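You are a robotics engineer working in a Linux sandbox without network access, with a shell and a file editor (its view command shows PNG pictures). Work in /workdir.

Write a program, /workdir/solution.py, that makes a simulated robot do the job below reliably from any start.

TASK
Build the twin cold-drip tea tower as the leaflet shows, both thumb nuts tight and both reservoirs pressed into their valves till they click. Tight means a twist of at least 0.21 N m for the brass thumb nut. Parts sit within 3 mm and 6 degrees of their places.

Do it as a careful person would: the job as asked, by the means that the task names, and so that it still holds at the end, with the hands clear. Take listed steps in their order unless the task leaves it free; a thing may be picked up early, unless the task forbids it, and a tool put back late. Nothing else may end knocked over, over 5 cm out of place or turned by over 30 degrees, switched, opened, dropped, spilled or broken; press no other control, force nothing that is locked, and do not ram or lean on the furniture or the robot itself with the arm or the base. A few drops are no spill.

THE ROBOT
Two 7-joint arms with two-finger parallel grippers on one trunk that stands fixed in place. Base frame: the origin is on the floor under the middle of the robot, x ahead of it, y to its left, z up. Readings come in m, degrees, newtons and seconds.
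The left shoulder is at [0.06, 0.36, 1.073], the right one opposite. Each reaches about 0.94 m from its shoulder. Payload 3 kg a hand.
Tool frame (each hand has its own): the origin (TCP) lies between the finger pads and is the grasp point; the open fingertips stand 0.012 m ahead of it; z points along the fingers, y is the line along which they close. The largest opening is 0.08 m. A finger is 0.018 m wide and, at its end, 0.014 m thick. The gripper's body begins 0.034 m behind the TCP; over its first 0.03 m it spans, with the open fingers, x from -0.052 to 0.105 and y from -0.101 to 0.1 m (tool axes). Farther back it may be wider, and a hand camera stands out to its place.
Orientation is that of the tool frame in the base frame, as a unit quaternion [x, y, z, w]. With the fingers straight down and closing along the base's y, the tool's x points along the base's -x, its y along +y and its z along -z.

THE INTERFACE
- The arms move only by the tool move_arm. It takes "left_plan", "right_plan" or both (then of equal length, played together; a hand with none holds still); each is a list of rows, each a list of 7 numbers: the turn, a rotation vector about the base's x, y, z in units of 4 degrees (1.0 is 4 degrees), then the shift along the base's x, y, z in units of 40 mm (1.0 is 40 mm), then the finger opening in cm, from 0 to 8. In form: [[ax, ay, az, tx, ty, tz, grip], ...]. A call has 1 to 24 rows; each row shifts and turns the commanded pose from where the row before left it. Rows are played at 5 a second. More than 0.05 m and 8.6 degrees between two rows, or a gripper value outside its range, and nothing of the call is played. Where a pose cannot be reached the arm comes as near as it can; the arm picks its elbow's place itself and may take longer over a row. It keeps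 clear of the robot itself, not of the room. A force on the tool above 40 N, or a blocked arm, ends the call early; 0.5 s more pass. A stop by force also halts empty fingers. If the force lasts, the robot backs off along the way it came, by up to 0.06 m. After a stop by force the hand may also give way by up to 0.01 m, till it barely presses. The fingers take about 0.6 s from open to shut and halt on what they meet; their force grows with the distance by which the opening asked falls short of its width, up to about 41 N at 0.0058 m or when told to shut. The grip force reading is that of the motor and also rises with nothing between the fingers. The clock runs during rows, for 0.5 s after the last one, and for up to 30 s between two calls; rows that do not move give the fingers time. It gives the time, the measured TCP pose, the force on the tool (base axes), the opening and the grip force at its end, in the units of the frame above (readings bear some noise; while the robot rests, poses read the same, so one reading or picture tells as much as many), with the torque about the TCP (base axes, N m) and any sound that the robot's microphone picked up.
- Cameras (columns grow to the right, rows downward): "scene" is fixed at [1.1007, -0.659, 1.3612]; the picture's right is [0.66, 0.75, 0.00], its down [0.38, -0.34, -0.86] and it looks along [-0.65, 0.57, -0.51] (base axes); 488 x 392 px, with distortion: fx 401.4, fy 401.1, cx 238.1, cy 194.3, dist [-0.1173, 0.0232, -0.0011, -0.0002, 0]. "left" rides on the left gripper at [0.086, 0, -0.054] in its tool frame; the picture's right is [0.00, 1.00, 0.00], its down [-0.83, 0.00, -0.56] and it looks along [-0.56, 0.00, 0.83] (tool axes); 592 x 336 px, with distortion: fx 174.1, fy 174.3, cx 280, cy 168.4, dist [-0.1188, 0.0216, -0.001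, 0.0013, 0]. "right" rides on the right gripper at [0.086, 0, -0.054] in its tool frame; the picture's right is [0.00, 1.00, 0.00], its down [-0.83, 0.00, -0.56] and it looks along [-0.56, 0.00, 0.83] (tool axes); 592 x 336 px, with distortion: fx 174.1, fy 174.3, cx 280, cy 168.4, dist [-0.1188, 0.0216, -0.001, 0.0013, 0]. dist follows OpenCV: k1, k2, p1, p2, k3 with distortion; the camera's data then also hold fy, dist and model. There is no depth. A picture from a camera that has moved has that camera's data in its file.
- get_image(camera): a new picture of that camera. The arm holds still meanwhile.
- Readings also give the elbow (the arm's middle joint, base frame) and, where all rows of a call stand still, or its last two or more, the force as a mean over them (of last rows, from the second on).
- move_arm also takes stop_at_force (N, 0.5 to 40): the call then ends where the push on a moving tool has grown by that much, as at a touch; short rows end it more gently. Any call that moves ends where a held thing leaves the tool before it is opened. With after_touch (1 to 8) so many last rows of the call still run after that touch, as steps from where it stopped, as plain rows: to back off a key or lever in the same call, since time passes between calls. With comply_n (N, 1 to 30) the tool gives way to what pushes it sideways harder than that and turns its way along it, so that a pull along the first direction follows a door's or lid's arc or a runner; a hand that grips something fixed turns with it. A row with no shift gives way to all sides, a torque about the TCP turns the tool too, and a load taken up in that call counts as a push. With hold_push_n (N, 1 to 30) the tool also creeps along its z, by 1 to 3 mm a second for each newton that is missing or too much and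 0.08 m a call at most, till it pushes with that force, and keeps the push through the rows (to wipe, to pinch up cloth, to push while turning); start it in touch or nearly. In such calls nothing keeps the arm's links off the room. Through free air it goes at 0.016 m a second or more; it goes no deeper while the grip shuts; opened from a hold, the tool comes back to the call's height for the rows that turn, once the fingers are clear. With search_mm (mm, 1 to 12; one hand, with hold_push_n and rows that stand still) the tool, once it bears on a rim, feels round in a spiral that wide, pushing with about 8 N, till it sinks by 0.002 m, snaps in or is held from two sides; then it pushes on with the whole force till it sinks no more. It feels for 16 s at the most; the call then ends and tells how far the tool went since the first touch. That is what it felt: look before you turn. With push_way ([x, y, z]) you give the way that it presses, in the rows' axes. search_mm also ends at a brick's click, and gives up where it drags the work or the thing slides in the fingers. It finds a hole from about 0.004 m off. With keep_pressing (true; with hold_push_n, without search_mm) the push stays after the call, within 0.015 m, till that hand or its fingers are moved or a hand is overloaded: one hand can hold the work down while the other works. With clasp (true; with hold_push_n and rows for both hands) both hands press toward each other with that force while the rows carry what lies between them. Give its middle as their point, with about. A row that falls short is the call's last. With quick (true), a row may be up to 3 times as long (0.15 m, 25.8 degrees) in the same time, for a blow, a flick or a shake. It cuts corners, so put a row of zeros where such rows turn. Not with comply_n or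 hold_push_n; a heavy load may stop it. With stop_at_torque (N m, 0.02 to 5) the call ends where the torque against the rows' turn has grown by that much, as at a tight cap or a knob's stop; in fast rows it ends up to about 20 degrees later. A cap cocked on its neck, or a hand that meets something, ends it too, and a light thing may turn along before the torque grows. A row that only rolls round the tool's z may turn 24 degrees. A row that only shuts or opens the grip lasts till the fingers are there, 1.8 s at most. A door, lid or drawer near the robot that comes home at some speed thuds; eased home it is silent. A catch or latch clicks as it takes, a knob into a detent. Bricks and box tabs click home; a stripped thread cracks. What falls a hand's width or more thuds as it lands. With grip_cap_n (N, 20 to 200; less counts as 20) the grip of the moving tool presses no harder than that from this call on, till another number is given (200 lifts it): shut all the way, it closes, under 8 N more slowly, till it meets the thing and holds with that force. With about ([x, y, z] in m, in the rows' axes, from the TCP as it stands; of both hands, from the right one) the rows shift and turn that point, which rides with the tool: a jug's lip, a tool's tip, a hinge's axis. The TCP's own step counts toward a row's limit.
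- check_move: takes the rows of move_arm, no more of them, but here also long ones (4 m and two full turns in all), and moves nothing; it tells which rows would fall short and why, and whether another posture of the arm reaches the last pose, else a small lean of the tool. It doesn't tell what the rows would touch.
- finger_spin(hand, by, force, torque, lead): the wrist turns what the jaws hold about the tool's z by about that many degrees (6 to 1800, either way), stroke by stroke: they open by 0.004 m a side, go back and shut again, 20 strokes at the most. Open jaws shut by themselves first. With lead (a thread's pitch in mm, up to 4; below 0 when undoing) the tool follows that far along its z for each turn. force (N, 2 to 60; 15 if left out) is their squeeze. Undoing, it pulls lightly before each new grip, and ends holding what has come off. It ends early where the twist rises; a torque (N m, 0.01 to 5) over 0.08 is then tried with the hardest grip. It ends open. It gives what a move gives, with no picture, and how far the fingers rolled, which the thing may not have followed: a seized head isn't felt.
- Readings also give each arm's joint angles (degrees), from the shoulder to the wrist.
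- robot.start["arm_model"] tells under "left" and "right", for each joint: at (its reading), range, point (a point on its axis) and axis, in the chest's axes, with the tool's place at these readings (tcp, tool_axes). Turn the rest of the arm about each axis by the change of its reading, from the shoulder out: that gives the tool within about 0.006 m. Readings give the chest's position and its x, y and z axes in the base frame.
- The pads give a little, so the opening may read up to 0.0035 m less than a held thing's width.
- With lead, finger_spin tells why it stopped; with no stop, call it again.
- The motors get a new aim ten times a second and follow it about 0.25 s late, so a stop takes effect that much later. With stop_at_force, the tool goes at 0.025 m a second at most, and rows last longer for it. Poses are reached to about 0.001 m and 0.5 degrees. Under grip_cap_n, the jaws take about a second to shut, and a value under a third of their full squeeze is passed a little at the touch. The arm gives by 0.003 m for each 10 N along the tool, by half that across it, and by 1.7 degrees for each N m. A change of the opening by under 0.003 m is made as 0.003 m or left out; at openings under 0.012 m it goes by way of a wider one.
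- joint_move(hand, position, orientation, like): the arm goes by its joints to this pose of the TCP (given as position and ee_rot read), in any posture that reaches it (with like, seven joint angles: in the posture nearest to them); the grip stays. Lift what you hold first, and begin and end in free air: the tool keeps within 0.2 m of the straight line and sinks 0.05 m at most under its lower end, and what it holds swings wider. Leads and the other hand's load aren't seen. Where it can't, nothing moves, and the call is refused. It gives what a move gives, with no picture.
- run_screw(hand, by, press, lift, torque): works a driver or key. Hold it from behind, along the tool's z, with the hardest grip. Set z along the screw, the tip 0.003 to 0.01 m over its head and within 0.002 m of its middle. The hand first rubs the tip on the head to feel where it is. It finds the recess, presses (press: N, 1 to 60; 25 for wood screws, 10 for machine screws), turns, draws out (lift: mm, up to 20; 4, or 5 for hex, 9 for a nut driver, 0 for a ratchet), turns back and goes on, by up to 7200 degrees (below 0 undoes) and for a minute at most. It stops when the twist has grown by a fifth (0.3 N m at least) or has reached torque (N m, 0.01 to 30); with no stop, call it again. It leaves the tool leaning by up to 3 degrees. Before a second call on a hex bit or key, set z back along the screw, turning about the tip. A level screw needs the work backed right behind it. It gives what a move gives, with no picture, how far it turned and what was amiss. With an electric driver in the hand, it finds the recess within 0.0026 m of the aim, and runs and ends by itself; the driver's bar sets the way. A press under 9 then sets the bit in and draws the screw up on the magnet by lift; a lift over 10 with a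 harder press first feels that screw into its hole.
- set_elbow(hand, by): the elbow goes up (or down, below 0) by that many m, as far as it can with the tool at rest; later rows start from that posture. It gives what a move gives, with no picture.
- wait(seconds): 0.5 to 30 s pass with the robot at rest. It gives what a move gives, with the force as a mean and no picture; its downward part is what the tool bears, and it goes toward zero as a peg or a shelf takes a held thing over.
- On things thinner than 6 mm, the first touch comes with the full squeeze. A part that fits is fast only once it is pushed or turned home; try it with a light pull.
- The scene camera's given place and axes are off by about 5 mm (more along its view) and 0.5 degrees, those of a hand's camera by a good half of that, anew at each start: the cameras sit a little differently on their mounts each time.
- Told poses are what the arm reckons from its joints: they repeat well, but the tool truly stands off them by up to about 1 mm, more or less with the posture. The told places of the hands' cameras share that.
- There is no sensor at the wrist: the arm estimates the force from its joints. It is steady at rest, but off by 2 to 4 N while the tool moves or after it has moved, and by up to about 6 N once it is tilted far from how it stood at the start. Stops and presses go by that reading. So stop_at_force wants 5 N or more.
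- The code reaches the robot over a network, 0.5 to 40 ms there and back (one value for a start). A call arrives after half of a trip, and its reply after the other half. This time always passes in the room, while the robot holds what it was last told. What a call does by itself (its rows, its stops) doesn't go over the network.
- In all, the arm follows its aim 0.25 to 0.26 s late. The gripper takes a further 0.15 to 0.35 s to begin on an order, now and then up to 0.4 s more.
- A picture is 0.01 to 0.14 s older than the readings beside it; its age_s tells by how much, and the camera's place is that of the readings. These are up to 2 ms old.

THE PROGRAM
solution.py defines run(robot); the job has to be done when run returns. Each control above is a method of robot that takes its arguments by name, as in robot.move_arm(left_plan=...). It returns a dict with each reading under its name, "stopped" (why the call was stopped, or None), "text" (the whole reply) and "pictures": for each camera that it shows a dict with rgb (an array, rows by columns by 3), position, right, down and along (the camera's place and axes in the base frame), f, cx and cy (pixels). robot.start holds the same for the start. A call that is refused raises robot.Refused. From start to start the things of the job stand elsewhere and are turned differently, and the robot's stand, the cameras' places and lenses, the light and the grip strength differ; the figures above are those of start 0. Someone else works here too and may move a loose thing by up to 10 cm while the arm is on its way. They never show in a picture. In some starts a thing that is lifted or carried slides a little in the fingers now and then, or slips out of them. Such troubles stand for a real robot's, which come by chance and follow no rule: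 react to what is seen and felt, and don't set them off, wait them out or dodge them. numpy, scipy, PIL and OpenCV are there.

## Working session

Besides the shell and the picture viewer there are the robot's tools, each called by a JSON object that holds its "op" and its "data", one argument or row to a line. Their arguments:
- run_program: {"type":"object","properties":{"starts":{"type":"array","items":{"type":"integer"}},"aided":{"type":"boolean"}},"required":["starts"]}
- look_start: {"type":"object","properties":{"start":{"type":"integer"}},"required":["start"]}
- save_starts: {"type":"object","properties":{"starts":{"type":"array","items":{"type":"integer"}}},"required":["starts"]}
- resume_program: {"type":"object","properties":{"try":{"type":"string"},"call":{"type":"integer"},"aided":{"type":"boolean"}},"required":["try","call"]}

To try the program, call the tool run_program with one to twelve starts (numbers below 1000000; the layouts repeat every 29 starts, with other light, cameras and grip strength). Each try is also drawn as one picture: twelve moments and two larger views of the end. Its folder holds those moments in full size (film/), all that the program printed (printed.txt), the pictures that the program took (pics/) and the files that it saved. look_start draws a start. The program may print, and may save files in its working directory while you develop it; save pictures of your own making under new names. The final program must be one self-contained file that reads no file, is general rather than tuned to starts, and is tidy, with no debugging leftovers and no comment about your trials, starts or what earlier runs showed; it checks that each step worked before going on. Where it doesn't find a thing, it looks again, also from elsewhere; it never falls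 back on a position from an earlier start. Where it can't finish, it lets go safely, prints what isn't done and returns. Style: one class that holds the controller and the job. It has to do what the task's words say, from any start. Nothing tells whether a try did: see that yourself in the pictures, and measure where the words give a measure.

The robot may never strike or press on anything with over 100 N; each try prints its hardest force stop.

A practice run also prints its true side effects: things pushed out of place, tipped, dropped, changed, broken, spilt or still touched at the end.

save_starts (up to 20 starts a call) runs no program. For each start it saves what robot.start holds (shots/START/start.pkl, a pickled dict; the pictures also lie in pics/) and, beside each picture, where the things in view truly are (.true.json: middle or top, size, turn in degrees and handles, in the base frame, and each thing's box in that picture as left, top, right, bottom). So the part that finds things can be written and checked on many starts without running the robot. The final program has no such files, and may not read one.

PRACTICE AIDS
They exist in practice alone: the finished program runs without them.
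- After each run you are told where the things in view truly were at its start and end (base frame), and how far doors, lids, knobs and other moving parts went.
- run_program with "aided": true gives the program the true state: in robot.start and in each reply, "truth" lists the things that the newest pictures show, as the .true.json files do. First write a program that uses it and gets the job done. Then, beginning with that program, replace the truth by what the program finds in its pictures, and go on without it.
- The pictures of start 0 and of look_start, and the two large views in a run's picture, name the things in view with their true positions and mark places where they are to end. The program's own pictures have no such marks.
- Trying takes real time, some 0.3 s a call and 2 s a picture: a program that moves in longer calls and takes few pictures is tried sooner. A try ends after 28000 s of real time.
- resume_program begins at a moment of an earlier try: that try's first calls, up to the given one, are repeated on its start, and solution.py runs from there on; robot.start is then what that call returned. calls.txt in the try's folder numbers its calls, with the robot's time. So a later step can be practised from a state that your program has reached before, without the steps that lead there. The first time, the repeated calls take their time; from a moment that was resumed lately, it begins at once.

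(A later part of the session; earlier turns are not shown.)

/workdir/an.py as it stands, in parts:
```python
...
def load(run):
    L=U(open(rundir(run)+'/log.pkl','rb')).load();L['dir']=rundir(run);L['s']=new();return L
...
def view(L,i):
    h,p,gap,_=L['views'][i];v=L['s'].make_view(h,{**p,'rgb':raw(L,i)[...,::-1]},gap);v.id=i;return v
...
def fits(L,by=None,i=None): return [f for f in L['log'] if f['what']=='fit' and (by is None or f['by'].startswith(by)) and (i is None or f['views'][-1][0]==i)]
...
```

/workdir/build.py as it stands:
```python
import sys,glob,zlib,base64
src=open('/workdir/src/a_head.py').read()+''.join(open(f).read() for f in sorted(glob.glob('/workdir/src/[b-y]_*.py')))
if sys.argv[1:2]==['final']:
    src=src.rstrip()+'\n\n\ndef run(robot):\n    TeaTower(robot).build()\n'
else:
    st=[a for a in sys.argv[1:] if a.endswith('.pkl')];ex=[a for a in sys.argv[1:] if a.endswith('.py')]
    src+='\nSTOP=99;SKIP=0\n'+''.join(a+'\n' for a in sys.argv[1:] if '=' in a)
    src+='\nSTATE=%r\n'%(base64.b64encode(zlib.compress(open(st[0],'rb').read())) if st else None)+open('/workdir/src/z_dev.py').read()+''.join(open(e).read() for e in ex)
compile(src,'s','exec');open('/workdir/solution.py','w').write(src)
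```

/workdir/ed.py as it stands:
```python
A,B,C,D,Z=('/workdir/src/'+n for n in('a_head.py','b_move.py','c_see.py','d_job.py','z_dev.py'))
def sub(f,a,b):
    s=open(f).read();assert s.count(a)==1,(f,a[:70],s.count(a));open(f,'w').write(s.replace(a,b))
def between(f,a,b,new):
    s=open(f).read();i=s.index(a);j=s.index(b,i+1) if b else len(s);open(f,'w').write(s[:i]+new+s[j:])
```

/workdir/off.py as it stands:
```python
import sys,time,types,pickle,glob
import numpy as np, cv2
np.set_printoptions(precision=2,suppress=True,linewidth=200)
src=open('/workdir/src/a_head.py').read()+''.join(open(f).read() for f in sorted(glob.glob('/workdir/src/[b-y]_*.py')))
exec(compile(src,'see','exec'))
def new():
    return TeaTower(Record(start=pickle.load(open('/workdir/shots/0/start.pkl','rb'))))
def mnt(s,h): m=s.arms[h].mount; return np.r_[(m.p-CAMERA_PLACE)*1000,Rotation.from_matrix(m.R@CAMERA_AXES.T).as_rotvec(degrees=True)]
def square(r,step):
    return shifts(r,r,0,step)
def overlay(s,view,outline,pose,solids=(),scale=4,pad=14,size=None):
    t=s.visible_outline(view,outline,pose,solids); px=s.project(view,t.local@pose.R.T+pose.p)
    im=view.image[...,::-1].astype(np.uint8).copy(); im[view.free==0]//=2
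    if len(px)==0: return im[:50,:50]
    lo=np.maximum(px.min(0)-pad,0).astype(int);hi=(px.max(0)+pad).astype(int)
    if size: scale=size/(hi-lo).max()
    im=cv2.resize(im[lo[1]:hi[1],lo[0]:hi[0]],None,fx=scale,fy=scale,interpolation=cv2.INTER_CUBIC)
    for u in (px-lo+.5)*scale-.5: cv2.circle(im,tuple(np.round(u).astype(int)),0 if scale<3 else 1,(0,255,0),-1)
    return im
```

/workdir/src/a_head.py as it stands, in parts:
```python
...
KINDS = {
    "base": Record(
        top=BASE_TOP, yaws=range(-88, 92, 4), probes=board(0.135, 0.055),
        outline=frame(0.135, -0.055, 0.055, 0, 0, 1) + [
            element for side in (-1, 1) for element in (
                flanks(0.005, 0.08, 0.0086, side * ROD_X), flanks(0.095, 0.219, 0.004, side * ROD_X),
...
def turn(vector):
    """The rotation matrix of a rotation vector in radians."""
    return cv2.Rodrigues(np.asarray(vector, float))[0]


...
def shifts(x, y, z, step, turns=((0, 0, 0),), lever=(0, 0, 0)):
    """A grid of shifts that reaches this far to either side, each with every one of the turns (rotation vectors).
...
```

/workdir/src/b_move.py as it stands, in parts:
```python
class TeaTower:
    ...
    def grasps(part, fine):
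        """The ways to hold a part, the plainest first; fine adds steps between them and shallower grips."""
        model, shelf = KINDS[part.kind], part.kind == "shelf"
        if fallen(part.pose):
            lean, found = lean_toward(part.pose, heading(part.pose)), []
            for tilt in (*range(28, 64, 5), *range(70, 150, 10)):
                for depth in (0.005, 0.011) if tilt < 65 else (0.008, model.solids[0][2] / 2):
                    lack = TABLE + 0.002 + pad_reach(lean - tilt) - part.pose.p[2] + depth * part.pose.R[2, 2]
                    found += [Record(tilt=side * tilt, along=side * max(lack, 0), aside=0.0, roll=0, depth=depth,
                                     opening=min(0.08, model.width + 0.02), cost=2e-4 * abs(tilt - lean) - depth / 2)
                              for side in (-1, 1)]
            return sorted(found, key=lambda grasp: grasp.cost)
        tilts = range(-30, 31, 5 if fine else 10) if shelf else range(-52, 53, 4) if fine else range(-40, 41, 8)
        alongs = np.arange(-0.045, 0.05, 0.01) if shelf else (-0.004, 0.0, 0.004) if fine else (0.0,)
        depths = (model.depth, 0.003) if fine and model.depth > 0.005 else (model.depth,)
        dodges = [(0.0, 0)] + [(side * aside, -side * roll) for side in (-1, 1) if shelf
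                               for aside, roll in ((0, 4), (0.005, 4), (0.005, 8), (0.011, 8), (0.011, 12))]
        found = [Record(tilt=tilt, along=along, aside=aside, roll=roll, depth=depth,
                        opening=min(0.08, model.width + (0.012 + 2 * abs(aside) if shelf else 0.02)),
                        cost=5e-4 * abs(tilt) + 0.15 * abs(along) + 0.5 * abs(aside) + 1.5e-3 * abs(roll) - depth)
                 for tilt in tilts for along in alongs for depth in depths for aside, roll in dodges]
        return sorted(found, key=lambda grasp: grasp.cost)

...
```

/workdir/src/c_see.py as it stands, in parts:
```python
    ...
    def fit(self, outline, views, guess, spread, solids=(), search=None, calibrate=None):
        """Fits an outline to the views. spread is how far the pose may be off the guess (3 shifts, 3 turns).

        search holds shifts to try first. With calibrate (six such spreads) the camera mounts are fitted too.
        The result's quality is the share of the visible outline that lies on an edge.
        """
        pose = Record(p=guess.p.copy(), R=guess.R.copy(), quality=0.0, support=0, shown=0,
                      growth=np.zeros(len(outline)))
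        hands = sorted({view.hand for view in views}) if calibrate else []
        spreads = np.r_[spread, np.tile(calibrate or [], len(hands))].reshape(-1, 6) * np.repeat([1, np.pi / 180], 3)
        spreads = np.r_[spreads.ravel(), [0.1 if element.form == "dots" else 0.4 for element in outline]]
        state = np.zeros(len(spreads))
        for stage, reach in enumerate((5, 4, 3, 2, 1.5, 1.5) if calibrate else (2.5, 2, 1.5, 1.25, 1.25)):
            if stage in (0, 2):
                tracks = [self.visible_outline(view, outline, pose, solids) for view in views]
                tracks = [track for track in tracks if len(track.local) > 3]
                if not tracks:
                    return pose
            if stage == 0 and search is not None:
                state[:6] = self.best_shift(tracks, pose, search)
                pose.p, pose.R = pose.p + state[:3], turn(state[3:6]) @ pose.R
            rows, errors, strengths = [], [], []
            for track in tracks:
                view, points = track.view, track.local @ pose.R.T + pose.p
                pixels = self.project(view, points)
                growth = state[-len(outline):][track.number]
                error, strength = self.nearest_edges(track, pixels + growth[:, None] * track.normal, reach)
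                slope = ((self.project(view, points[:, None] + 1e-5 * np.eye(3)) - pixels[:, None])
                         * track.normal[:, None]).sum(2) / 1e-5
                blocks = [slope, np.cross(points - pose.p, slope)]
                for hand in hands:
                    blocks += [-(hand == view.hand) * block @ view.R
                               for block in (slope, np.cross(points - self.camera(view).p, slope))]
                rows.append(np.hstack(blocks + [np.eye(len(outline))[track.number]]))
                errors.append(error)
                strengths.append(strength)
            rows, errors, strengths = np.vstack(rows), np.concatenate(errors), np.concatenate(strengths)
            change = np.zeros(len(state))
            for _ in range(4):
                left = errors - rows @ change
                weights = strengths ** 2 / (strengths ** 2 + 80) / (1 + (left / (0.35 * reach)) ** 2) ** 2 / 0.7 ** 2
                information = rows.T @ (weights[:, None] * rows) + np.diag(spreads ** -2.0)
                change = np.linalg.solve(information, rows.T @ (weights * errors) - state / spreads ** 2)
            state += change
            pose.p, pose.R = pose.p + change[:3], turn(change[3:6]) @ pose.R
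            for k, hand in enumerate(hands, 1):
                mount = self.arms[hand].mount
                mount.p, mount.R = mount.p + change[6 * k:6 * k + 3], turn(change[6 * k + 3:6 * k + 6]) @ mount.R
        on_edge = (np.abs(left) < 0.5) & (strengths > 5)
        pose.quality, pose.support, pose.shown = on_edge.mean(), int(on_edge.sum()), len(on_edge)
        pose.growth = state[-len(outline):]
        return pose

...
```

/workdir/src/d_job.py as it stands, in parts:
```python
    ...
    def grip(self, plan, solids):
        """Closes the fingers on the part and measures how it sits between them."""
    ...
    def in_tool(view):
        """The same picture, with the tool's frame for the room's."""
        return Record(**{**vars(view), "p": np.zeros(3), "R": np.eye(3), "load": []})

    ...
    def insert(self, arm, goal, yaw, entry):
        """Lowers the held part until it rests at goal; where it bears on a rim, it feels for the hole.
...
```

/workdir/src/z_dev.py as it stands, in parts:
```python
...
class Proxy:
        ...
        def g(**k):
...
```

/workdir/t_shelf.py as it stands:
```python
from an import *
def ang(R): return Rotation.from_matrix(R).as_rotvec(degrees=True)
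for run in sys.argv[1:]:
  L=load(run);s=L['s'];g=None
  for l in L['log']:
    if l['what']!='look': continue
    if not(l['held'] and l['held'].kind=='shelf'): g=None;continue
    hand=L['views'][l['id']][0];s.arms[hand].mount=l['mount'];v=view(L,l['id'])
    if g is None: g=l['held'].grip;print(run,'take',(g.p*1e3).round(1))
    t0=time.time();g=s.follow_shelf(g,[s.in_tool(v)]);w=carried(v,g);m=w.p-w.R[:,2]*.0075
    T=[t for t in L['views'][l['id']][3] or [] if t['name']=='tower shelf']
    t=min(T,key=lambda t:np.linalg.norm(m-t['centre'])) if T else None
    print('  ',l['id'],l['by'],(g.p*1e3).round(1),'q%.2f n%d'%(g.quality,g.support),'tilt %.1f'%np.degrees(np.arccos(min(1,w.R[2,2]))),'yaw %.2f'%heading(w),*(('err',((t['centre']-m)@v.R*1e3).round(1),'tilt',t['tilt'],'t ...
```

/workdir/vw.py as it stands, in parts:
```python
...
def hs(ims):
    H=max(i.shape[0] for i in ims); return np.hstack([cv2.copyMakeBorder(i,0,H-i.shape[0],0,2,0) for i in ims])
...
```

```bash
cd /workdir; export OMP_NUM_THREADS=1; cat > /tmp/e2.py <<'EOF'
from ed import *
between(D,'''        guesses = (grip, Record(p=squaring''','''    @staticmethod
    def holding_pose''','''        fits = [self.fit(outline, views, grip, [1e-4] * 3 + [0.05] * 3), self.fit(outline, views, grip, spread)]
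        for guess in (grip, Record(p=squaring @ grip.p * (1, 0, 1), R=squaring @ grip.R)):
            for middle in range(-24, 25, 12):
                swung = turn([0, np.radians(middle), 0])
                start = Record(p=swung @ guess.p, R=swung @ guess.R)
                search = shifts(0.006, 0, 0.01, 0.002, np.outer(range(-6, 7), (0, 1, 0)), start.p)
                fits.append(self.fit(outline, views, start, spread, (), search))
        return max(fits, key=lambda pose: pose.support * pose.quality ** 3)

''')
EOF
python /tmp/e2.py; (python t_shelf.py 021_start30 021_start39 > /tmp/o1 &  python t_shelf.py 021_start32 >/tmp/o2; wait); cat /tmp/o1 /tmp/o2 | cut -c1-125
```

```text
021_start30 take [35.2  0.5 -0.4]
   106 view_seat [35.5  0.4  3.2] q0.91 n214 tilt 3.4 yaw -0.09 err [0.4 0.2 0.9] tilt 3 turn None 0.5s
   109 view_seat [35.6  0.4  3.3] q0.91 n215 tilt 3.4 yaw 0.46 err [ 0.2  0.3 -0.1] tilt 3 turn None 0.4s
   113 view_seat [35.5  0.4  3.3] q0.90 n211 tilt 3.8 yaw 0.51 err [ 0.2  0.6 -0.1] tilt 4 turn None 0.4s
   117 view_seat [35.5  0.4  3.3] q0.89 n210 tilt 3.7 yaw 0.10 err [0.5 0.4 0.1] tilt 4 turn None 0.4s
   121 fit_in [35.5  0.4  3.3] q0.89 n210 tilt 0.5 yaw 0.06 err [0.4 0.3 0.3] tilt 0 turn None 0.5s
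   123 fit_in [35.5  0.4  3.2] q0.91 n215 tilt 0.2 yaw 0.07 err [-0.4  0.4 -0.1] tilt 1 turn None 0.4s
021_start30 take [-89.    0.8  35.3]
   356 view_seat [-67.2   0.7  68.2] q0.99 n275 tilt 17.6 yaw -178.54 err [-23.7  -1.1 -31.2] tilt 0 turn None 0.4s
   358 view_seat [-68.1   0.1  67.2] q0.94 n259 tilt 17.1 yaw 179.22 err [-23.2  -0.6 -29.9] tilt 0 turn None 0.5s
   360 view_seat [-88.8   0.9  35.9] q0.93 n253 tilt 0.3 yaw 179.91 err [-0.3 -1.3  1. ] tilt 0 turn None 0.5s
   362 view_seat [-68.1   0.5  68.4] q0.99 n271 tilt 17.4 yaw -179.00 err [-22.6  -1.1 -30.5] tilt 0 turn None 0.4s
   365 fit_in [-68.1   0.5  68.4] q0.97 n264 tilt 17.2 yaw -178.69 err [-22.8  -0.8 -30.7] tilt 0 turn None 0.5s
   367 fit_in [-68.2   0.5  68.4] q1.00 n274 tilt 17.0 yaw -179.20 err [-22.7  -1.1 -31. ] tilt 0 turn None 0.5s
021_start39 take [25.   0.3 -0.5]
   179 view_seat [25.1  0.2 -0.5] q0.88 n208 tilt 0.6 yaw 0.78 err [ 1.8 -0.5  0.5] tilt 1 turn None 0.4s
   181 view_seat [25.1  0.2 -0.5] q0.89 n209 tilt 0.1 yaw 0.72 err [ 1.8 -1.2  0.5] tilt 0 turn None 0.4s
   183 view_seat [25.   0.3 -0.5] q0.89 n210 tilt 0.1 yaw 0.77 err [ 1.8 -1.   0.7] tilt 0 turn None 0.4s
   185 view_seat [24.9  0.3 -0.4] q0.91 n215 tilt 0.5 yaw 0.28 err [ 1.6 -0.8  0.1] tilt 1 turn None 0.4s
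   188 fit_in [24.9  0.3 -0.5] q0.91 n215 tilt 0.4 yaw 0.97 err [ 2.  -0.3  0.9] tilt 0 turn None 0.4s
   190 fit_in [24.9  0.3 -0.5] q0.90 n212 tilt 0.1 yaw 1.00 err [ 1.3 -1.1  0.5] tilt 0 turn None 0.4s
   196 insert [27.1  0.3 -3.5] q0.86 n202 tilt 3.9 yaw 0.21 err [ 2.1 -1.   1. ] tilt 4 turn None 0.4s
   200 insert [26.5 -0.1 -4.8] q0.89 n212 tilt 2.1 yaw 0.38 err [ 1.3 -0.6  0.9] tilt 2 turn None 0.4s
   204 insert [26.8 -0.3 -5.3] q0.58 n137 tilt 0.2 yaw -0.11 err [ 1.4 -1.   1.2] tilt 0 turn None 0.4s
021_start32 take [25.6  0.3  0.4]
   103 view_seat [25.9  0.2  5.1] q0.94 n188 tilt 4.7 yaw -5.19 err [ 0.  -2.1  1.1] tilt 5 turn None 0.4s
   107 view_seat [26.1  0.2  5.1] q0.90 n183 tilt 4.7 yaw -5.25 err [-0.2 -1.4  1.5] tilt 5 turn None 0.4s
   111 view_seat [25.9  0.2  5.2] q0.85 n170 tilt 4.7 yaw -5.18 err [-0.2 -1.2  0.9] tilt 5 turn None 0.4s
   115 view_seat [25.8  0.2  5.2] q0.86 n173 tilt 5.1 yaw -5.05 err [ 0.1 -1.3  1.3] tilt 5 turn None 0.4s
   119 fit_in [25.8  0.2  5.2] q0.91 n182 tilt 0.0 yaw -5.15 err [ 0.4 -1.5  1. ] tilt 0 turn None 0.4s
   121 fit_in [25.8  0.2  5.2] q0.90 n181 tilt 0.1 yaw -5.66 err [ 0.2 -1.3  1.2] tilt 0 turn None 0.4s
   127 insert [25.6  0.2  2.7] q0.89 n187 tilt 4.5 yaw -5.42 err [-0.3 -2.   0.6] tilt 5 turn None 0.4s
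   131 insert [25.3  0.2  0.4] q0.90 n198 tilt 4.6 yaw -5.53 err [-0.2 -1.8  0.7] tilt 5 turn None 0.4s
   135 insert [24.4  0.2 -1.7] q0.88 n203 tilt 3.8 yaw -4.94 err [ 0.9 -1.4  0.9] tilt 4 turn None 0.4s
021_start32 take [-91.4   1.6  36. ]
   414 view_seat [-84.4   0.   50.2] q0.84 n219 tilt 10.9 yaw -5.69 err [-1.2 -2.1  1.2] tilt 11 turn None 0.3s
   419 view_seat [-87.9  -1.2  60.3] q0.87 n226 tilt 14.5 yaw -5.52 err [ 6.6 -1.5 -2.2] tilt 14 turn None 0.4s
   423 view_seat [-83.6  -0.   66.2] q0.93 n241 tilt 17.4 yaw -5.59 err [ 1.1 -2.  -8.4] tilt 14 turn None 0.4s
   427 view_seat [-83.8  -0.   66. ] q0.77 n199 tilt 17.1 yaw -5.67 err [ 2.6 -2.  -8.3] tilt 14 turn None 0.4s
   431 fit_in [-83.7   0.3  57.6] q0.90 n233 tilt 3.4 yaw -8.65 err [ 2.3 -2.3  0.5] tilt 3 turn None 0.4s
   433 fit_in [-83.7   0.3  57.6] q0.89 n232 tilt 4.9 yaw -8.49 err [ 2.4 -2.2 -0.2] tilt 5 turn None 0.4s
   437 insert [-81.7   0.4  60.5] q0.92 n240 tilt 6.5 yaw -6.61 err [ 5.2 -2.7  4.1] tilt 4 turn None 0.4s
   441 insert [-85.2  -0.2  50.7] q0.84 n220 tilt 6.5 yaw -9.89 err [ 0.6 -2.3  1.1] tilt 7 turn None 0.4s
   445 insert [-71.7  -0.1  68.7] q0.95 n250 tilt 2.9 yaw -8.35 err [-13.6  -1.6 -16.4] tilt 7 turn None 0.4s
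   449 insert [-65.3  -0.   76.1] q0.99 n268 tilt 12.1 yaw -11.50 err [-25.4  -2.2 -33. ] tilt 7 turn None 0.4s
   453 insert [-63.8  -0.   77.7] q0.73 n198 tilt 19.6 yaw -4.48 err [-28.8  -2.7 -41.6] tilt 4 turn None 0.5s
   459 set_down [-66.   -0.   75.3] q1.00 n269 tilt 18.5 yaw -0.27 err [-24.8  -1.8 -33.9] tilt 1 turn None 0.5s
   463 insert [-89.4   0.3  38.4] q0.94 n247 tilt 6.2 yaw -5.76 err [ 0.6 -2.1  0.9] tilt 6 turn None 0.5s
   467 insert [-64.9   0.3  72.9] q0.96 n259 tilt 10.8 yaw 1.23 err [-24.5  -1.7 -29.9] tilt 7 turn None 0.4s
   471 insert [-89.6   0.3  37.1] q0.92 n218 tilt 5.9 yaw -1.13 err [ 0.5 -2.2  0.5] tilt 6 turn None 0.5s
   475 insert [-89.4   0.1  38.8] q0.94 n250 tilt 4.9 yaw -0.99 err [ 0.7 -2.2  1.1] tilt 5 turn None 0.3s
   479 insert [-89.4   0.1  38.7] q0.93 n246 tilt 4.4 yaw 0.39 err [ 1.  -1.6  1. ] tilt 4 turn None 0.4s
021_start32 take [-93.    0.6 -13.7]
   519 view_seat [-99.3   1.2  17.3] q0.94 n121 tilt 16.9 yaw -7.06 err [ 0.3 -1.4  1.3] tilt 17 turn None 0.2s
   521 view_seat [-79.3  -0.2  62.4] q0.95 n247 tilt 46.6 yaw -7.78 err [-23.7  -0.4 -40.5] tilt 18 turn None 0.3s
   523 view_seat [-99.6   0.9  19.7] q0.96 n131 tilt 18.6 yaw -7.43 err [ 0.4 -2.   0.8] tilt 19 turn None 0.4s
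   525 view_seat [-80.6   0.9  61.8] q0.96 n248 tilt 46.2 yaw -7.27 err [-22.4  -1.5 -43.3] tilt 17 turn None 0.3s
   528 fit_in [-80.3   0.9  62.3] q0.74 n194 tilt 49.5 yaw -7.90 err [-25.7 -16.4 -51.4] tilt 15 turn None 0.4s
   530 fit_in [-79.3   1.   63.5] q0.57 n150 tilt 50.3 yaw -7.24 err [-27.2 -17.6 -61.6] tilt 11 turn None 0.4s
   536 insert [-62.    1.   81.1] q0.21 n62 tilt 69.7 yaw -13.58 err [-79.9  -4.6  14. ] tilt 0 turn None 0.4s
   540 insert [-21.2   1.5 103.7] q0.27 n85 tilt 89.4 yaw -10.87 err [-107.2   -3.6  -29.3] tilt 0 turn None 0.5s
   548 set_down [-25.9   1.4 108.3] q0.89 n281 tilt 78.9 yaw 0.28 err [ -78.5   -3.4 -114.3] tilt 13 turn None 0.5s
   552 insert [-25.9   1.4 108.3] q0.89 n280 tilt 62.7 yaw -1.08 err [ -77.7   -4.  -114.4] tilt 4 turn None 0.5s
021_start32 take [95.9  2.3 18.5]
   621 view_seat [82.8  0.8 55.7] q0.99 n175 tilt 26.6 yaw 172.63 err [-0.4  0.7  2. ] tilt 26 turn None 0.3s
   625 view_seat [82.9  0.8 55.8] q1.00 n176 tilt 26.5 yaw 173.15 err [-0.   0.8  1. ] tilt 26 turn None 0.4s
   629 view_seat [82.8  0.7 56. ] q0.98 n174 tilt 26.3 yaw 172.92 err [-0.4  1.8  1.3] tilt 26 turn None 0.4s
   633 view_seat [82.7  0.7 56. ] q0.98 n173 tilt 26.7 yaw 172.87 err [0.3 1.4 2.1] tilt 27 turn None 0.4s
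   637 fit_in [90.8  0.4 40.8] q0.99 n151 tilt 14.5 yaw 173.57 err [0.2 1.6 1.3] tilt 14 turn None 0.4s
   639 fit_in [90.8  0.4 40.8] q1.00 n152 tilt 3.1 yaw 173.51 err [-0.1  1.6  0.5] tilt 3 turn None 0.4s
```

```bash
cd /workdir; export OMP_NUM_THREADS=1; cat > /tmp/e2.py <<'EOF'
from ed import *
sub(D,'''key=lambda pose: pose.support * pose.quality ** 3)''','''key=lambda pose: pose.support * pose.quality ** 3
                   * np.exp(-Rotation.from_matrix(pose.R @ grip.R.T).magnitude() / 0.5))''')
EOF
python /tmp/e2.py; (python t_shelf.py 021_start30 021_start39 > /tmp/o1 &  python t_shelf.py 021_start32 >/tmp/o2; wait); cat /tmp/o1 /tmp/o2 | cut -c1-105 | awk 'NR>7' | grep -v "^   1[0-9][0-9] "
```

```text
021_start30 take [-89.    0.8  35.3]
   356 view_seat [-89.    0.8  35.3] q0.95 n257 tilt 0.3 yaw -179.69 err [ 0.1 -1.2  0.6] tilt 0 turn Non
   358 view_seat [-89.6   1.   36.3] q0.91 n247 tilt 0.2 yaw -179.88 err [ 0.3 -1.4 -0. ] tilt 0 turn Non
   360 view_seat [-88.9   0.8  36. ] q0.94 n252 tilt 0.3 yaw 179.93 err [-0.3 -1.2  0.9] tilt 0 turn None
   362 view_seat [-88.9   0.8  36. ] q0.94 n254 tilt 0.3 yaw 179.97 err [ 0.1 -1.4  0.9] tilt 0 turn None
   365 fit_in [-89.2   0.8  36.4] q0.94 n254 tilt 0.6 yaw -179.72 err [ 0.2 -1.1  0.3] tilt 0 turn None 0
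   367 fit_in [-89.2   0.8  36.4] q0.93 n251 tilt 0.4 yaw 179.76 err [ 0.2 -1.4 -0. ] tilt 0 turn None 0.
021_start39 take [25.   0.3 -0.5]
   200 insert [26.5 -0.1 -4.8] q0.90 n213 tilt 2.1 yaw 0.38 err [ 1.3 -0.6  0.9] tilt 2 turn None 0.5s
   204 insert [26.9 -0.3 -5.3] q0.58 n137 tilt 0.2 yaw -0.10 err [ 1.4 -1.   1.3] tilt 0 turn None 0.5s
021_start32 take [25.6  0.3  0.4]
021_start32 take [-91.4   1.6  36. ]
   414 view_seat [-84.4   0.   50.2] q0.84 n219 tilt 10.9 yaw -5.69 err [-1.2 -2.1  1.2] tilt 11 turn Non
   419 view_seat [-87.9  -1.2  60.3] q0.87 n226 tilt 14.5 yaw -5.52 err [ 6.6 -1.5 -2.2] tilt 14 turn Non
   423 view_seat [-83.6  -0.   66.2] q0.93 n241 tilt 17.4 yaw -5.59 err [ 1.1 -2.  -8.4] tilt 14 turn Non
   427 view_seat [-83.8  -0.   66. ] q0.77 n199 tilt 17.1 yaw -5.67 err [ 2.6 -2.  -8.3] tilt 14 turn Non
   431 fit_in [-83.7   0.3  57.6] q0.90 n233 tilt 3.4 yaw -8.65 err [ 2.3 -2.3  0.5] tilt 3 turn None 0.5
   433 fit_in [-83.7   0.3  57.6] q0.89 n232 tilt 4.9 yaw -8.49 err [ 2.4 -2.2 -0.2] tilt 5 turn None 0.5
   437 insert [-81.7   0.4  60.5] q0.92 n240 tilt 6.5 yaw -6.61 err [ 5.2 -2.7  4.1] tilt 4 turn None 0.5
   441 insert [-81.4   0.5  61.1] q0.81 n212 tilt 0.1 yaw -9.68 err [-3.9 -3.  -8.9] tilt 7 turn None 0.5
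   445 insert [-84.8   0.6  50.8] q0.84 n221 tilt 6.9 yaw -8.28 err [ 0.5 -2.2  0.8] tilt 7 turn None 0.5
   449 insert [-65.    0.5  75.8] q1.00 n269 tilt 12.1 yaw -11.01 err [-25.7  -2.7 -32.8] tilt 7 turn Non
   453 insert [-63.5   0.5  77.4] q0.73 n197 tilt 19.6 yaw -3.99 err [-29.1  -3.2 -41.4] tilt 4 turn None
   459 set_down [-65.7  -0.   75. ] q1.00 n269 tilt 18.5 yaw -0.27 err [-25.1  -1.7 -33.6] tilt 1 turn No
   463 insert [-65.7  -0.   75. ] q0.91 n243 tilt 13.3 yaw -5.74 err [-25.3  -1.8 -34.4] tilt 6 turn None
   467 insert [-66.4  -0.   74.2] q0.97 n259 tilt 10.8 yaw 1.32 err [-22.9  -1.4 -31.2] tilt 7 turn None 
   471 insert [-65.   -0.2  75.7] q0.87 n233 tilt 14.4 yaw -0.93 err [-26.4  -1.8 -36.7] tilt 6 turn None
   475 insert [-66.   -0.2  74.6] q1.00 n268 tilt 14.1 yaw -0.60 err [-24.9  -1.9 -33.4] tilt 5 turn None
   479 insert [-65.5  -0.2  75.1] q0.92 n248 tilt 15.0 yaw 0.58 err [-25.1  -1.3 -34.1] tilt 4 turn None 
021_start32 take [-93.    0.6 -13.7]
   519 view_seat [-99.3   1.2  17.3] q0.94 n121 tilt 16.9 yaw -7.06 err [ 0.3 -1.4  1.3] tilt 17 turn Non
   521 view_seat [-99.5   1.   19.3] q0.96 n131 tilt 18.1 yaw -7.38 err [ 0.1 -1.6  1.2] tilt 18 turn Non
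   523 view_seat [-99.6   0.9  19.7] q0.96 n131 tilt 18.6 yaw -7.44 err [ 0.5 -2.   0.8] tilt 19 turn Non
   525 view_seat [-100.     0.7   16.7] q0.94 n118 tilt 16.7 yaw -7.52 err [ 0.7 -1.2  0.4] tilt 17 turn 
   528 fit_in [-81.5   0.6  60.3] q0.69 n182 tilt 48.7 yaw -7.49 err [-24.4 -16.  -49.4] tilt 15 turn Non
   530 fit_in [-80.4   0.6  61.7] q0.48 n128 tilt 49.3 yaw -5.32 err [-26.  -16.7 -59.9] tilt 11 turn Non
   536 insert [-91.3   0.8  44.1] q0.22 n59 tilt 56.2 yaw -10.60 err [-12.1 -10.8 -65.3] tilt 13 turn Non
   540 insert [-92.7   0.8  41.6] q0.18 n49 tilt 55.5 yaw -7.12 err [-32.7  -2.4  29.7] tilt 0 turn None 
   548 set_down [-91.    0.8  44.7] q0.21 n56 tilt 53.5 yaw -0.76 err [-11.   -3.1 -53. ] tilt 13 turn No
   552 insert [-90.6   0.8  45.2] q0.24 n62 tilt 37.1 yaw -0.74 err [-10.5  -3.4 -53.6] tilt 4 turn None 
021_start32 take [95.9  2.3 18.5]
   621 view_seat [82.8  0.8 55.7] q0.99 n175 tilt 26.6 yaw 172.63 err [-0.4  0.7  2. ] tilt 26 turn None 
   625 view_seat [82.9  0.8 55.8] q1.00 n176 tilt 26.5 yaw 173.15 err [-0.   0.8  1. ] tilt 26 turn None 
   629 view_seat [82.8  0.7 56. ] q0.98 n174 tilt 26.3 yaw 172.92 err [-0.4  1.8  1.3] tilt 26 turn None 
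   633 view_seat [82.7  0.7 56. ] q0.98 n173 tilt 26.7 yaw 172.87 err [0.3 1.4 2.1] tilt 27 turn None 0.4
   637 fit_in [90.8  0.4 40.8] q0.99 n151 tilt 14.5 yaw 173.57 err [0.2 1.6 1.3] tilt 14 turn None 0.4s
   639 fit_in [90.8  0.4 40.8] q1.00 n152 tilt 3.1 yaw 173.51 err [-0.1  1.6  0.5] tilt 3 turn None 0.4s
```

```bash
cd /workdir; export OMP_NUM_THREADS=1; cat > /tmp/t.py <<'EOF'
import sys;sys.path.insert(0,'/workdir')
from an import *
L=load('021_start30');s=L['s']
l=[l for l in L['log'] if l['what']=='look' and l['id']==367][0]
s.arms[L['views'][367][0]].mount=l['mount'];v=s.in_tool(view(L,367));g=l['held'].grip
o=KINDS['shelf'].outline;sp=[0.005, 0.002, 0.005, 2, 8, 1]
a=s.fit(o,[v],g,sp);sw=turn([0,np.radians(17),0]);st=Record(p=sw@g.p,R=sw@g.R)
b=s.fit(o,[v],st,sp,(),shifts(0.006, 0, 0.01, 0.002, np.outer(range(-6, 7), (0, 1, 0)), st.p))
print(a.p,a.quality,a.growth,b.p,b.quality,b.growth)
cv2.imwrite('/workdir/v/a.png',hs([overlay(s,v,o,p,size=700,pad=30) for p in (a,b)]))
EOF
python /tmp/t.py
```

```text
[-0.09  0.    0.04] 0.929368029739777 [ 0.42 -0.11  0.04 -0.14 -0.11  0.01  0.14  0.07] [-0.07  0.    0.07] 0.9963636363636363 [ 0.04 -0.19 -0.   -0.04 -0.01 -0.    0.    0.  ]
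```

View /workdir/v/a.png

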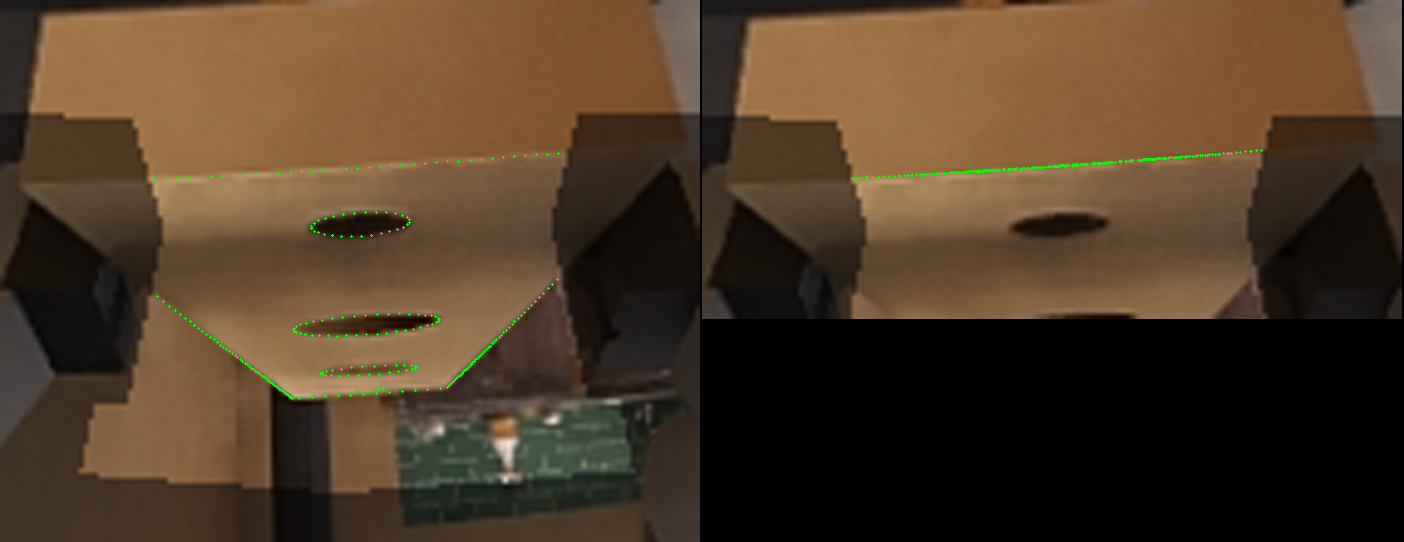

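```bash
cd /workdir; export OMP_NUM_THREADS=1; cat > /tmp/e2.py <<'EOF'
from ed import *
sub(C,'''            rows, errors, strengths = [], [], []
            for track in tracks:''','''            rows, errors, strengths, cells = [], [], [], []
            for number, track in enumerate(tracks):''')
sub(C,'''                strengths.append(strength)
''','''                strengths.append(strength)
                cells.append(pixels // 2 @ (1, 1000) + 1e6 * number)
''')
sub(C,'''        pose.quality, pose.support, pose.shown = on_edge.mean(), int(on_edge.sum()), len(on_edge)''',
'''        pose.quality, pose.shown = on_edge.mean(), len(on_edge)
        pose.support = len(set(np.concatenate(cells)[on_edge]))''')
sub(C,'''        The result's quality is the share of the visible outline that lies on an edge.''','''        The result's quality is the share of the visible outline that lies on an edge; support is its length.''')
sub(D,'''pose.support * pose.quality ** 3
                   * np.exp(-Rotation.from_matrix(pose.R @ grip.R.T).magnitude() / 0.5))''','''pose.support * pose.quality ** 2
                   * np.exp(-Rotation.from_matrix(pose.R @ grip.R.T).magnitude()))''')
EOF
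python /tmp/e2.py; (python t_shelf.py 021_start30 021_start39 > /tmp/o1 &  python t_shelf.py 021_start32 >/tmp/o2; wait); cat /tmp/o1 /tmp/o2 | cut -c1-105 | awk 'NR>7' | grep -v "^   1[0-9][0-9] "
```

```text
021_start30 take [-89.    0.8  35.3]
   356 view_seat [-89.    0.8  35.3] q0.95 n159 tilt 0.3 yaw -179.69 err [ 0.1 -1.2  0.6] tilt 0 turn Non
   358 view_seat [-89.6   1.   36.3] q0.91 n154 tilt 0.3 yaw -179.88 err [ 0.3 -1.4 -0. ] tilt 0 turn Non
   360 view_seat [-88.9   0.8  36. ] q0.94 n157 tilt 0.3 yaw 179.93 err [-0.3 -1.2  0.9] tilt 0 turn None
   362 view_seat [-89.1   0.8  36.2] q0.94 n159 tilt 0.4 yaw 179.97 err [ 0.3 -1.4  0.6] tilt 0 turn None
   365 fit_in [-89.2   0.8  36.4] q0.94 n161 tilt 0.6 yaw -179.73 err [ 0.2 -1.1  0.3] tilt 0 turn None 0
   367 fit_in [-89.2   0.8  36.4] q0.93 n157 tilt 0.4 yaw 179.76 err [ 0.2 -1.4 -0. ] tilt 0 turn None 0.
021_start39 take [25.   0.3 -0.5]
   200 insert [26.5 -0.1 -4.8] q0.90 n199 tilt 2.1 yaw 0.38 err [ 1.3 -0.6  0.9] tilt 2 turn None 0.5s
   204 insert [26.9 -0.3 -5.3] q0.58 n126 tilt 0.2 yaw -0.10 err [ 1.4 -1.   1.3] tilt 0 turn None 0.5s
021_start32 take [25.6  0.3  0.4]
021_start32 take [-91.4   1.6  36. ]
   414 view_seat [-84.4   0.   50.2] q0.84 n130 tilt 10.9 yaw -5.69 err [-1.2 -2.1  1.2] tilt 11 turn Non
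   419 view_seat [-87.9  -1.2  60.3] q0.87 n84 tilt 14.5 yaw -5.52 err [ 6.6 -1.5 -2.2] tilt 14 turn None
   423 view_seat [-87.9  -1.2  60.3] q0.87 n87 tilt 14.5 yaw -5.54 err [ 5.8 -0.8 -2.6] tilt 14 turn None
   427 view_seat [-92.2  -2.1  63.1] q0.86 n78 tilt 14.4 yaw -5.93 err [11.3  0.  -5.6] tilt 14 turn None
   431 fit_in [-95.9  -0.8  65.6] q0.84 n82 tilt 3.2 yaw -8.38 err [14.4 -1.3 -7.4] tilt 3 turn None 0.4s
   433 fit_in [-97.5  -0.9  66.7] q0.81 n75 tilt 4.8 yaw -8.54 err [16.3 -1.  -9.3] tilt 5 turn None 0.4s
   437 insert [-95.2   0.2  69.9] q0.89 n39 tilt 6.5 yaw -6.80 err [18.7 -2.4 -5.3] tilt 4 turn None 0.4s
   441 insert [-104.8   -0.    61.4] q0.77 n90 tilt 6.4 yaw -9.84 err [20.2 -2.5 -9.7] tilt 7 turn None 0
   445 insert [-105.2   -0.3   62.4] q0.72 n80 tilt 6.7 yaw -8.32 err [ 21.   -1.4 -10.8] tilt 7 turn Non
   449 insert [-109.1   -0.6   48.8] q0.71 n92 tilt 7.1 yaw -11.26 err [20.5 -1.8 -7. ] tilt 7 turn None 
   453 insert [-120.5   -0.6   -2. ] q0.72 n42 tilt 20.6 yaw -4.45 err [32.7 -2.  36.2] tilt 4 turn None 
   459 set_down [-112.6   -1.   -27.5] q0.77 n49 tilt 37.9 yaw -0.27 err [28.7 -0.8 67.4] tilt 1 turn Non
   463 insert [-120.     0.4   -0.1] q0.72 n52 tilt 32.4 yaw -5.56 err [34.5 -2.3 38.9] tilt 6 turn None 
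   467 insert [-106.4    0.4   48.8] q0.75 n111 tilt 6.8 yaw 1.37 err [19.  -1.9 -7. ] tilt 7 turn None 0
   471 insert [-108.5    0.7   44.5] q0.61 n85 tilt 5.7 yaw -1.33 err [19.4 -2.6 -6.9] tilt 6 turn None 0
   475 insert [-109.2    0.4   47.1] q0.71 n105 tilt 4.8 yaw -1.05 err [20.5 -2.4 -7.2] tilt 5 turn None 
   479 insert [-109.2    0.4   47.1] q0.72 n110 tilt 4.1 yaw 0.35 err [20.7 -1.8 -7.4] tilt 4 turn None 0
021_start32 take [-93.    0.6 -13.7]
   519 view_seat [-99.3   1.2  17.3] q0.94 n112 tilt 16.9 yaw -7.06 err [ 0.3 -1.4  1.3] tilt 17 turn Non
   521 view_seat [-99.5   1.   19.3] q0.96 n121 tilt 18.1 yaw -7.38 err [ 0.1 -1.6  1.2] tilt 18 turn Non
   523 view_seat [-99.6   0.9  19.7] q0.96 n120 tilt 18.6 yaw -7.44 err [ 0.5 -2.   0.8] tilt 19 turn Non
   525 view_seat [-100.     0.7   16.7] q0.94 n112 tilt 16.7 yaw -7.52 err [ 0.7 -1.2  0.4] tilt 17 turn 
   528 fit_in [-81.5   0.6  60.3] q0.69 n28 tilt 48.7 yaw -7.49 err [-24.4 -16.  -49.4] tilt 15 turn None
   530 fit_in [-80.4   0.6  61.7] q0.48 n25 tilt 49.3 yaw -5.32 err [-26.  -16.7 -59.9] tilt 11 turn None
   536 insert [-34.6   0.3 104.1] q0.21 n39 tilt 92.2 yaw -10.25 err [-109.    -3.3   -6.5] tilt 0 turn N
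   540 insert [-13.6  -0.  112. ] q0.23 n54 tilt 100.1 yaw -6.14 err [-115.4   -1.4  -36.2] tilt 0 turn N
   548 set_down [-35.5   0.  106. ] q0.21 n45 tilt 83.6 yaw -0.17 err [ -69.2   -2.1 -111.5] tilt 13 turn
   552 insert [-41.3  -0.  108.3] q0.93 n46 tilt 59.2 yaw -0.63 err [ -62.    -2.6 -114.8] tilt 4 turn No
021_start32 take [95.9  2.3 18.5]
   621 view_seat [82.8  0.8 55.7] q0.99 n171 tilt 26.6 yaw 172.63 err [-0.4  0.7  2. ] tilt 26 turn None 
   625 view_seat [82.9  0.8 55.8] q1.00 n173 tilt 26.5 yaw 173.15 err [-0.   0.8  1. ] tilt 26 turn None 
   629 view_seat [82.8  0.7 56. ] q0.98 n172 tilt 26.3 yaw 172.92 err [-0.4  1.8  1.3] tilt 26 turn None 
   633 view_seat [82.7  0.7 56. ] q0.98 n170 tilt 26.7 yaw 172.87 err [0.3 1.4 2.1] tilt 27 turn None 0.4
   637 fit_in [90.8  0.4 40.8] q0.99 n149 tilt 14.6 yaw 173.61 err [0.2 1.6 1.3] tilt 14 turn None 0.4s
   639 fit_in [90.8  0.4 40.8] q1.00 n152 tilt 3.3 yaw 173.52 err [-0.1  1.6  0.5] tilt 3 turn None 0.4s
```

```bash
cd /workdir; export OMP_NUM_THREADS=1; cat t_plan.py; cat > /tmp/e2.py <<'EOF'
from ed import *
sub(B,'''        tilts = range(-30, 31, 5 if fine else 10) if shelf''','''        tilts = range(-20, 31, 5 if fine else 10) if shelf''')
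EOF
python /tmp/e2.py
```

```text
from off import *
def setup(st):
    D=pickle.load(open(f'v/det{st}.pkl','rb'));s=new()
    s.tower=D['base'][0];s.leaflet=D['leaflet'][0]
    s.loose=[Record(kind=k,pose=placed([*p.p[:2],KINDS[k].top if p.p[2]>0.761 or k!='shelf' else 0.755],heading(p)),detours=0,weighed=-1) for k in D if k not in('base','leaflet') for p in D[k]]
    s.note_holders()
    s.work_area=cv2.convexHull(np.float32([p.pose.p[:2]+(x,0) for p in s.loose for x in (0,.2)]))
    return s
def why(s,P,goal):
    k=P.part.kind;ob=s.obstacles(P.part);out=[]
    for i in (0,1):
        pos,ang=s.tool_pose(k,[P.part.pose,goal][i],P.grasp,[P.take_yaw,P.put_yaw][i],i==0)
        import off;rec=[];d0=off.distances
        def d(*a):
            r=d0(*a);rec.append((a,r));return r
        off.distances=d;g=s.strain(P.arm,pos,ang,[P.grasp.opening,KINDS[k].width+.01][i],ob,[])[1];off.distances=d0
        (pts,cols),r=rec[0];rad=np.r_[s.hand_spheres(P.arm,.05)[:,3],[.058]*15];r=r-rad[:,None];a,b=np.unravel_index(r.argmin(),r.shape)
        out.append((g,' <%s %s yaw%.0f pt%s ob%d%s>'%('TP'[i],(P.part.pose.p[:2]*1000).round(),ang[0],((pts[a]-pos)@attitude(ang)*1000).round(),b,(np.array(cols[b])[[0,1,6,7]]*1000).round())))
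    return min(out)[1]
def rehearse(s):
    line='';ok=True
    while not all(x.filled for x in s.seats):
        step=min(x.step for x in s.seats if not x.filled);seats=[x for x in s.seats if x.step==step and not x.filled]
        try: P=s.next_plan(seats)
        except Setback as e:
            ok=False;P=s.plan([p for p in s.loose if p.kind==seats[0].kind],[s.seat_pose(x) for x in seats]);line+=' FAIL'
            if P.cost==np.inf: return line+' %s NONE'%seats[0].kind
        g=P.grasp;k=P.part.kind
        if P.spot is not None:
            line+=' [@%d %s:%s,t%d,g%.0f %s->%s]'%(step,k[:4],P.arm.hand[0],g.tilt,P.gap*1e3,(P.part.pose.p[:2]*1e3).round(),(P.spot.p[:2]*1e3).round());P.part.pose=P.spot;P.part.detours+=1;pass;continue
        if P.gap<0.002: line+=why(s,P,s.seat_pose(seats[P.goal]))
        if P.gap<0.003 or abs(g.tilt)>32 or k=='shelf' or (k=='nut' and g.tilt):
            line+=' %s:%s,t%d%s%s,g%.0f'%(k[:4],P.arm.hand[0],g.tilt,',a%.0f,s%.0f,r%d'%(g.along*1e3,g.aside*1e3,g.roll) if k=='shelf' else '',' shallow'*(g.depth!=KINDS[k].depth),P.gap*1000)
        seats[P.goal].filled=True;s.loose=[p for p in s.loose if p is not P.part]
        for a in s.arms.values(): a.parked=a is not P.arm
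    return line
if __name__=='__main__':
  for st in map(int,sys.argv[1:]):
    t0=time.time();print(st,rehearse(setup(st)),'T%.0f'%(time.time()-t0),flush=True)
```

```bash
cd /workdir; export OMP_NUM_THREADS=1; (timeout 570 python t_plan.py $(seq 0 2 28) > /tmp/o1 2>&1 &  timeout 570 python t_plan.py $(seq 1 2 27) >/tmp/o2 2>&1; wait); cat /tmp/o1 /tmp/o2 | sort -n | cut -c1-330
```

```text
0  shel:l,t14,a5,s-5,r4 shallow,g3 filt:l,t-40,g6 shel:l,t0,a-5,s0,r0,g5 nut:r,t-8,g7 nut:r,t-16,g7 T22
1  shel:l,t0,a35,s0,r0,g5 shel:l,t-16,a-45,s-5,r4 shallow,g6 nut:r,t-24,g7 nut:r,t-24,g5 T22
2  shel:l,t10,a15,s0,r4 shallow,g4 shel:l,t0,a-5,s0,r0,g5 nut:r,t-16,g7 nut:r,t-24,g7 lid:l,t40,g11 T24
3  beak:l,t-40,g6 shel:l,t0,a25,s0,r0,g5 [@3 rese:r,t24,g15 [ 805. -125.]->[700.  41.]] [@3 nut:r,t-32,g3 [ 885. -149.]->[ 400. -180.]] spac:l,t-40,g10 shel:l,t16,a-5,s-11,r6 shallow,g4 nut:r,t-16,g7 T68
4  shel:l,t0,a35,s0,r0,g5 shel:l,t-22,a-45,s5,r-4 shallow,g6 nut:r,t16,g7 nut:r,t-24,g7 T22
5  shel:l,t0,a25,s0,r0,g5 shel:l,t0,a-5,s0,r0,g5 nut:r,t16,g7 nut:r,t24,g7 T23
6  shel:l,t10,a25,s0,r0,g3 shel:l,t0,a-5,s0,r0,g5 nut:r,t-16,g7 nut:r,t-24,g7 T21
7  shel:l,t0,a15,s-11,r12,g13 shel:l,t14,a5,s-5,r4 shallow,g6 nut:r,t-8,g7 nut:r,t-8,g7 T23
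8  shel:l,t0,a25,s0,r0,g5 shel:l,t0,a-15,s0,r0,g5 nut:r,t16,g7 lid:l,t40,g11 T20
9  shel:l,t0,a25,s0,r0,g5 shel:l,t0,a-5,s0,r0,g5 nut:r,t-24,g7 T24
10  [@0 filt:r,t44,g3 [901. -43.]->[860. -60.]] shel:l,t0,a25,s0,r0,g5 shel:l,t14,a45,s-5,r6 shallow,g4 nut:r,t-16,g7 nut:r,t-24,g7 T38
11  shel:l,t8,a25,s0,r4 shallow,g4 shel:l,t0,a-5,s0,r0,g5 nut:l,t24,g7 nut:r,t-16,g7 T23
12  shel:l,t0,a35,s0,r0,g5 [@5 rese:r,t16,g14 [ 742. -149.]->[581.  34.]] shel:l,t0,a-45,s0,r0,g5 nut:r,t48,g7 T118
13  shel:l,t0,a25,s0,r0,g5 shel:l,t0,a-5,s0,r0,g5 nut:r,t-16,g7 nut:r,t-24,g7 T24
14  [@0 nut:r,t-16,g9 [ 596. -170.]->[ 800. -100.]] shel:l,t0,a25,s0,r0,g5 shel:l,t0,a5,s0,r0,g5 nut:r,t-24,g7 nut:r,t32,g7 T51
15  shel:l,t0,a25,s0,r0,g5 shel:l,t-10,a-45,s-5,r8,g24 nut:r,t-8,g7 T20
16  <T [904. -90.] yaw58 pt[ 12.  51. -44.] ob32[ 813. -120.   28.  824.]> beak:r,t-46 shallow,g0 shel:l,t0,a45,s0,r0,g5 spac:l,t-40,g10 spac:l,t-40,g10 shel:l,t0,a-35,s0,r0,g4 nut:r,t-16,g7 T32
17  shel:l,t0,a35,s0,r0,g5 shel:l,t0,a-5,s0,r0,g5 nut:r,t-16,g7 T23
18  shel:l,t-2,a35,s0,r0 shallow,g4 spac:r,t-40,g10 shel:l,t14,a45,s-5,r6 shallow,g4 nut:r,t-8,g7 nut:r,t-8,g7 T23
19  shel:l,t0,a25,s0,r0,g5 shel:l,t0,a-5,s0,r0,g5 nut:r,t24,g7 T21
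20  shel:l,t0,a35,s0,r0,g5 shel:l,t-22,a-45,s5,r-4 shallow,g5 nut:r,t-8,g7 lid:l,t40,g11 T24
21  shel:l,t8,a25,s0,r2 shallow,g6 shel:l,t0,a-5,s0,r0,g5 nut:l,t16,g7 nut:r,t-24,g7 lid:l,t40,g11 T22
22  shel:l,t0,a25,s0,r0,g5 filt:r,t-40,g6 shel:l,t0,a-5,s0,r0,g5 nut:r,t-8,g7 lid:l,t40,g11 T21
23  shel:l,t0,a25,s0,r0,g5 shel:l,t0,a-5,s0,r0,g5 nut:r,t-8,g7 nut:r,t-24,g7 T23
24  shel:l,t0,a25,s0,r0,g5 shel:l,t0,a-45,s0,r0,g5 nut:r,t24,g7 T24
25  shel:l,t0,a35,s0,r0,g5 shel:l,t10,a45,s0,r0,g3 nut:r,t-8,g7 nut:r,t-24,g7 T23
26  shel:l,t-2,a45,s0,r0 shallow,g5 shel:l,t16,a25,s-5,r4 shallow,g6 nut:r,t-8,g7 nut:r,t-16,g7 T24
27  beak:r,t-26 shallow,g3 shel:l,t0,a45,s0,r0,g5 shel:l,t16,a5,s5,r-2 shallow,g6 nut:r,t-24,g7 T24
28  shel:l,t0,a25,s0,r0,g5 filt:r,t-40,g5 shel:l,t0,a45,s0,r0,g5 nut:r,t-8,g7 T21
```

```bash
cd /workdir; python build.py
```

```text
(no output)
```

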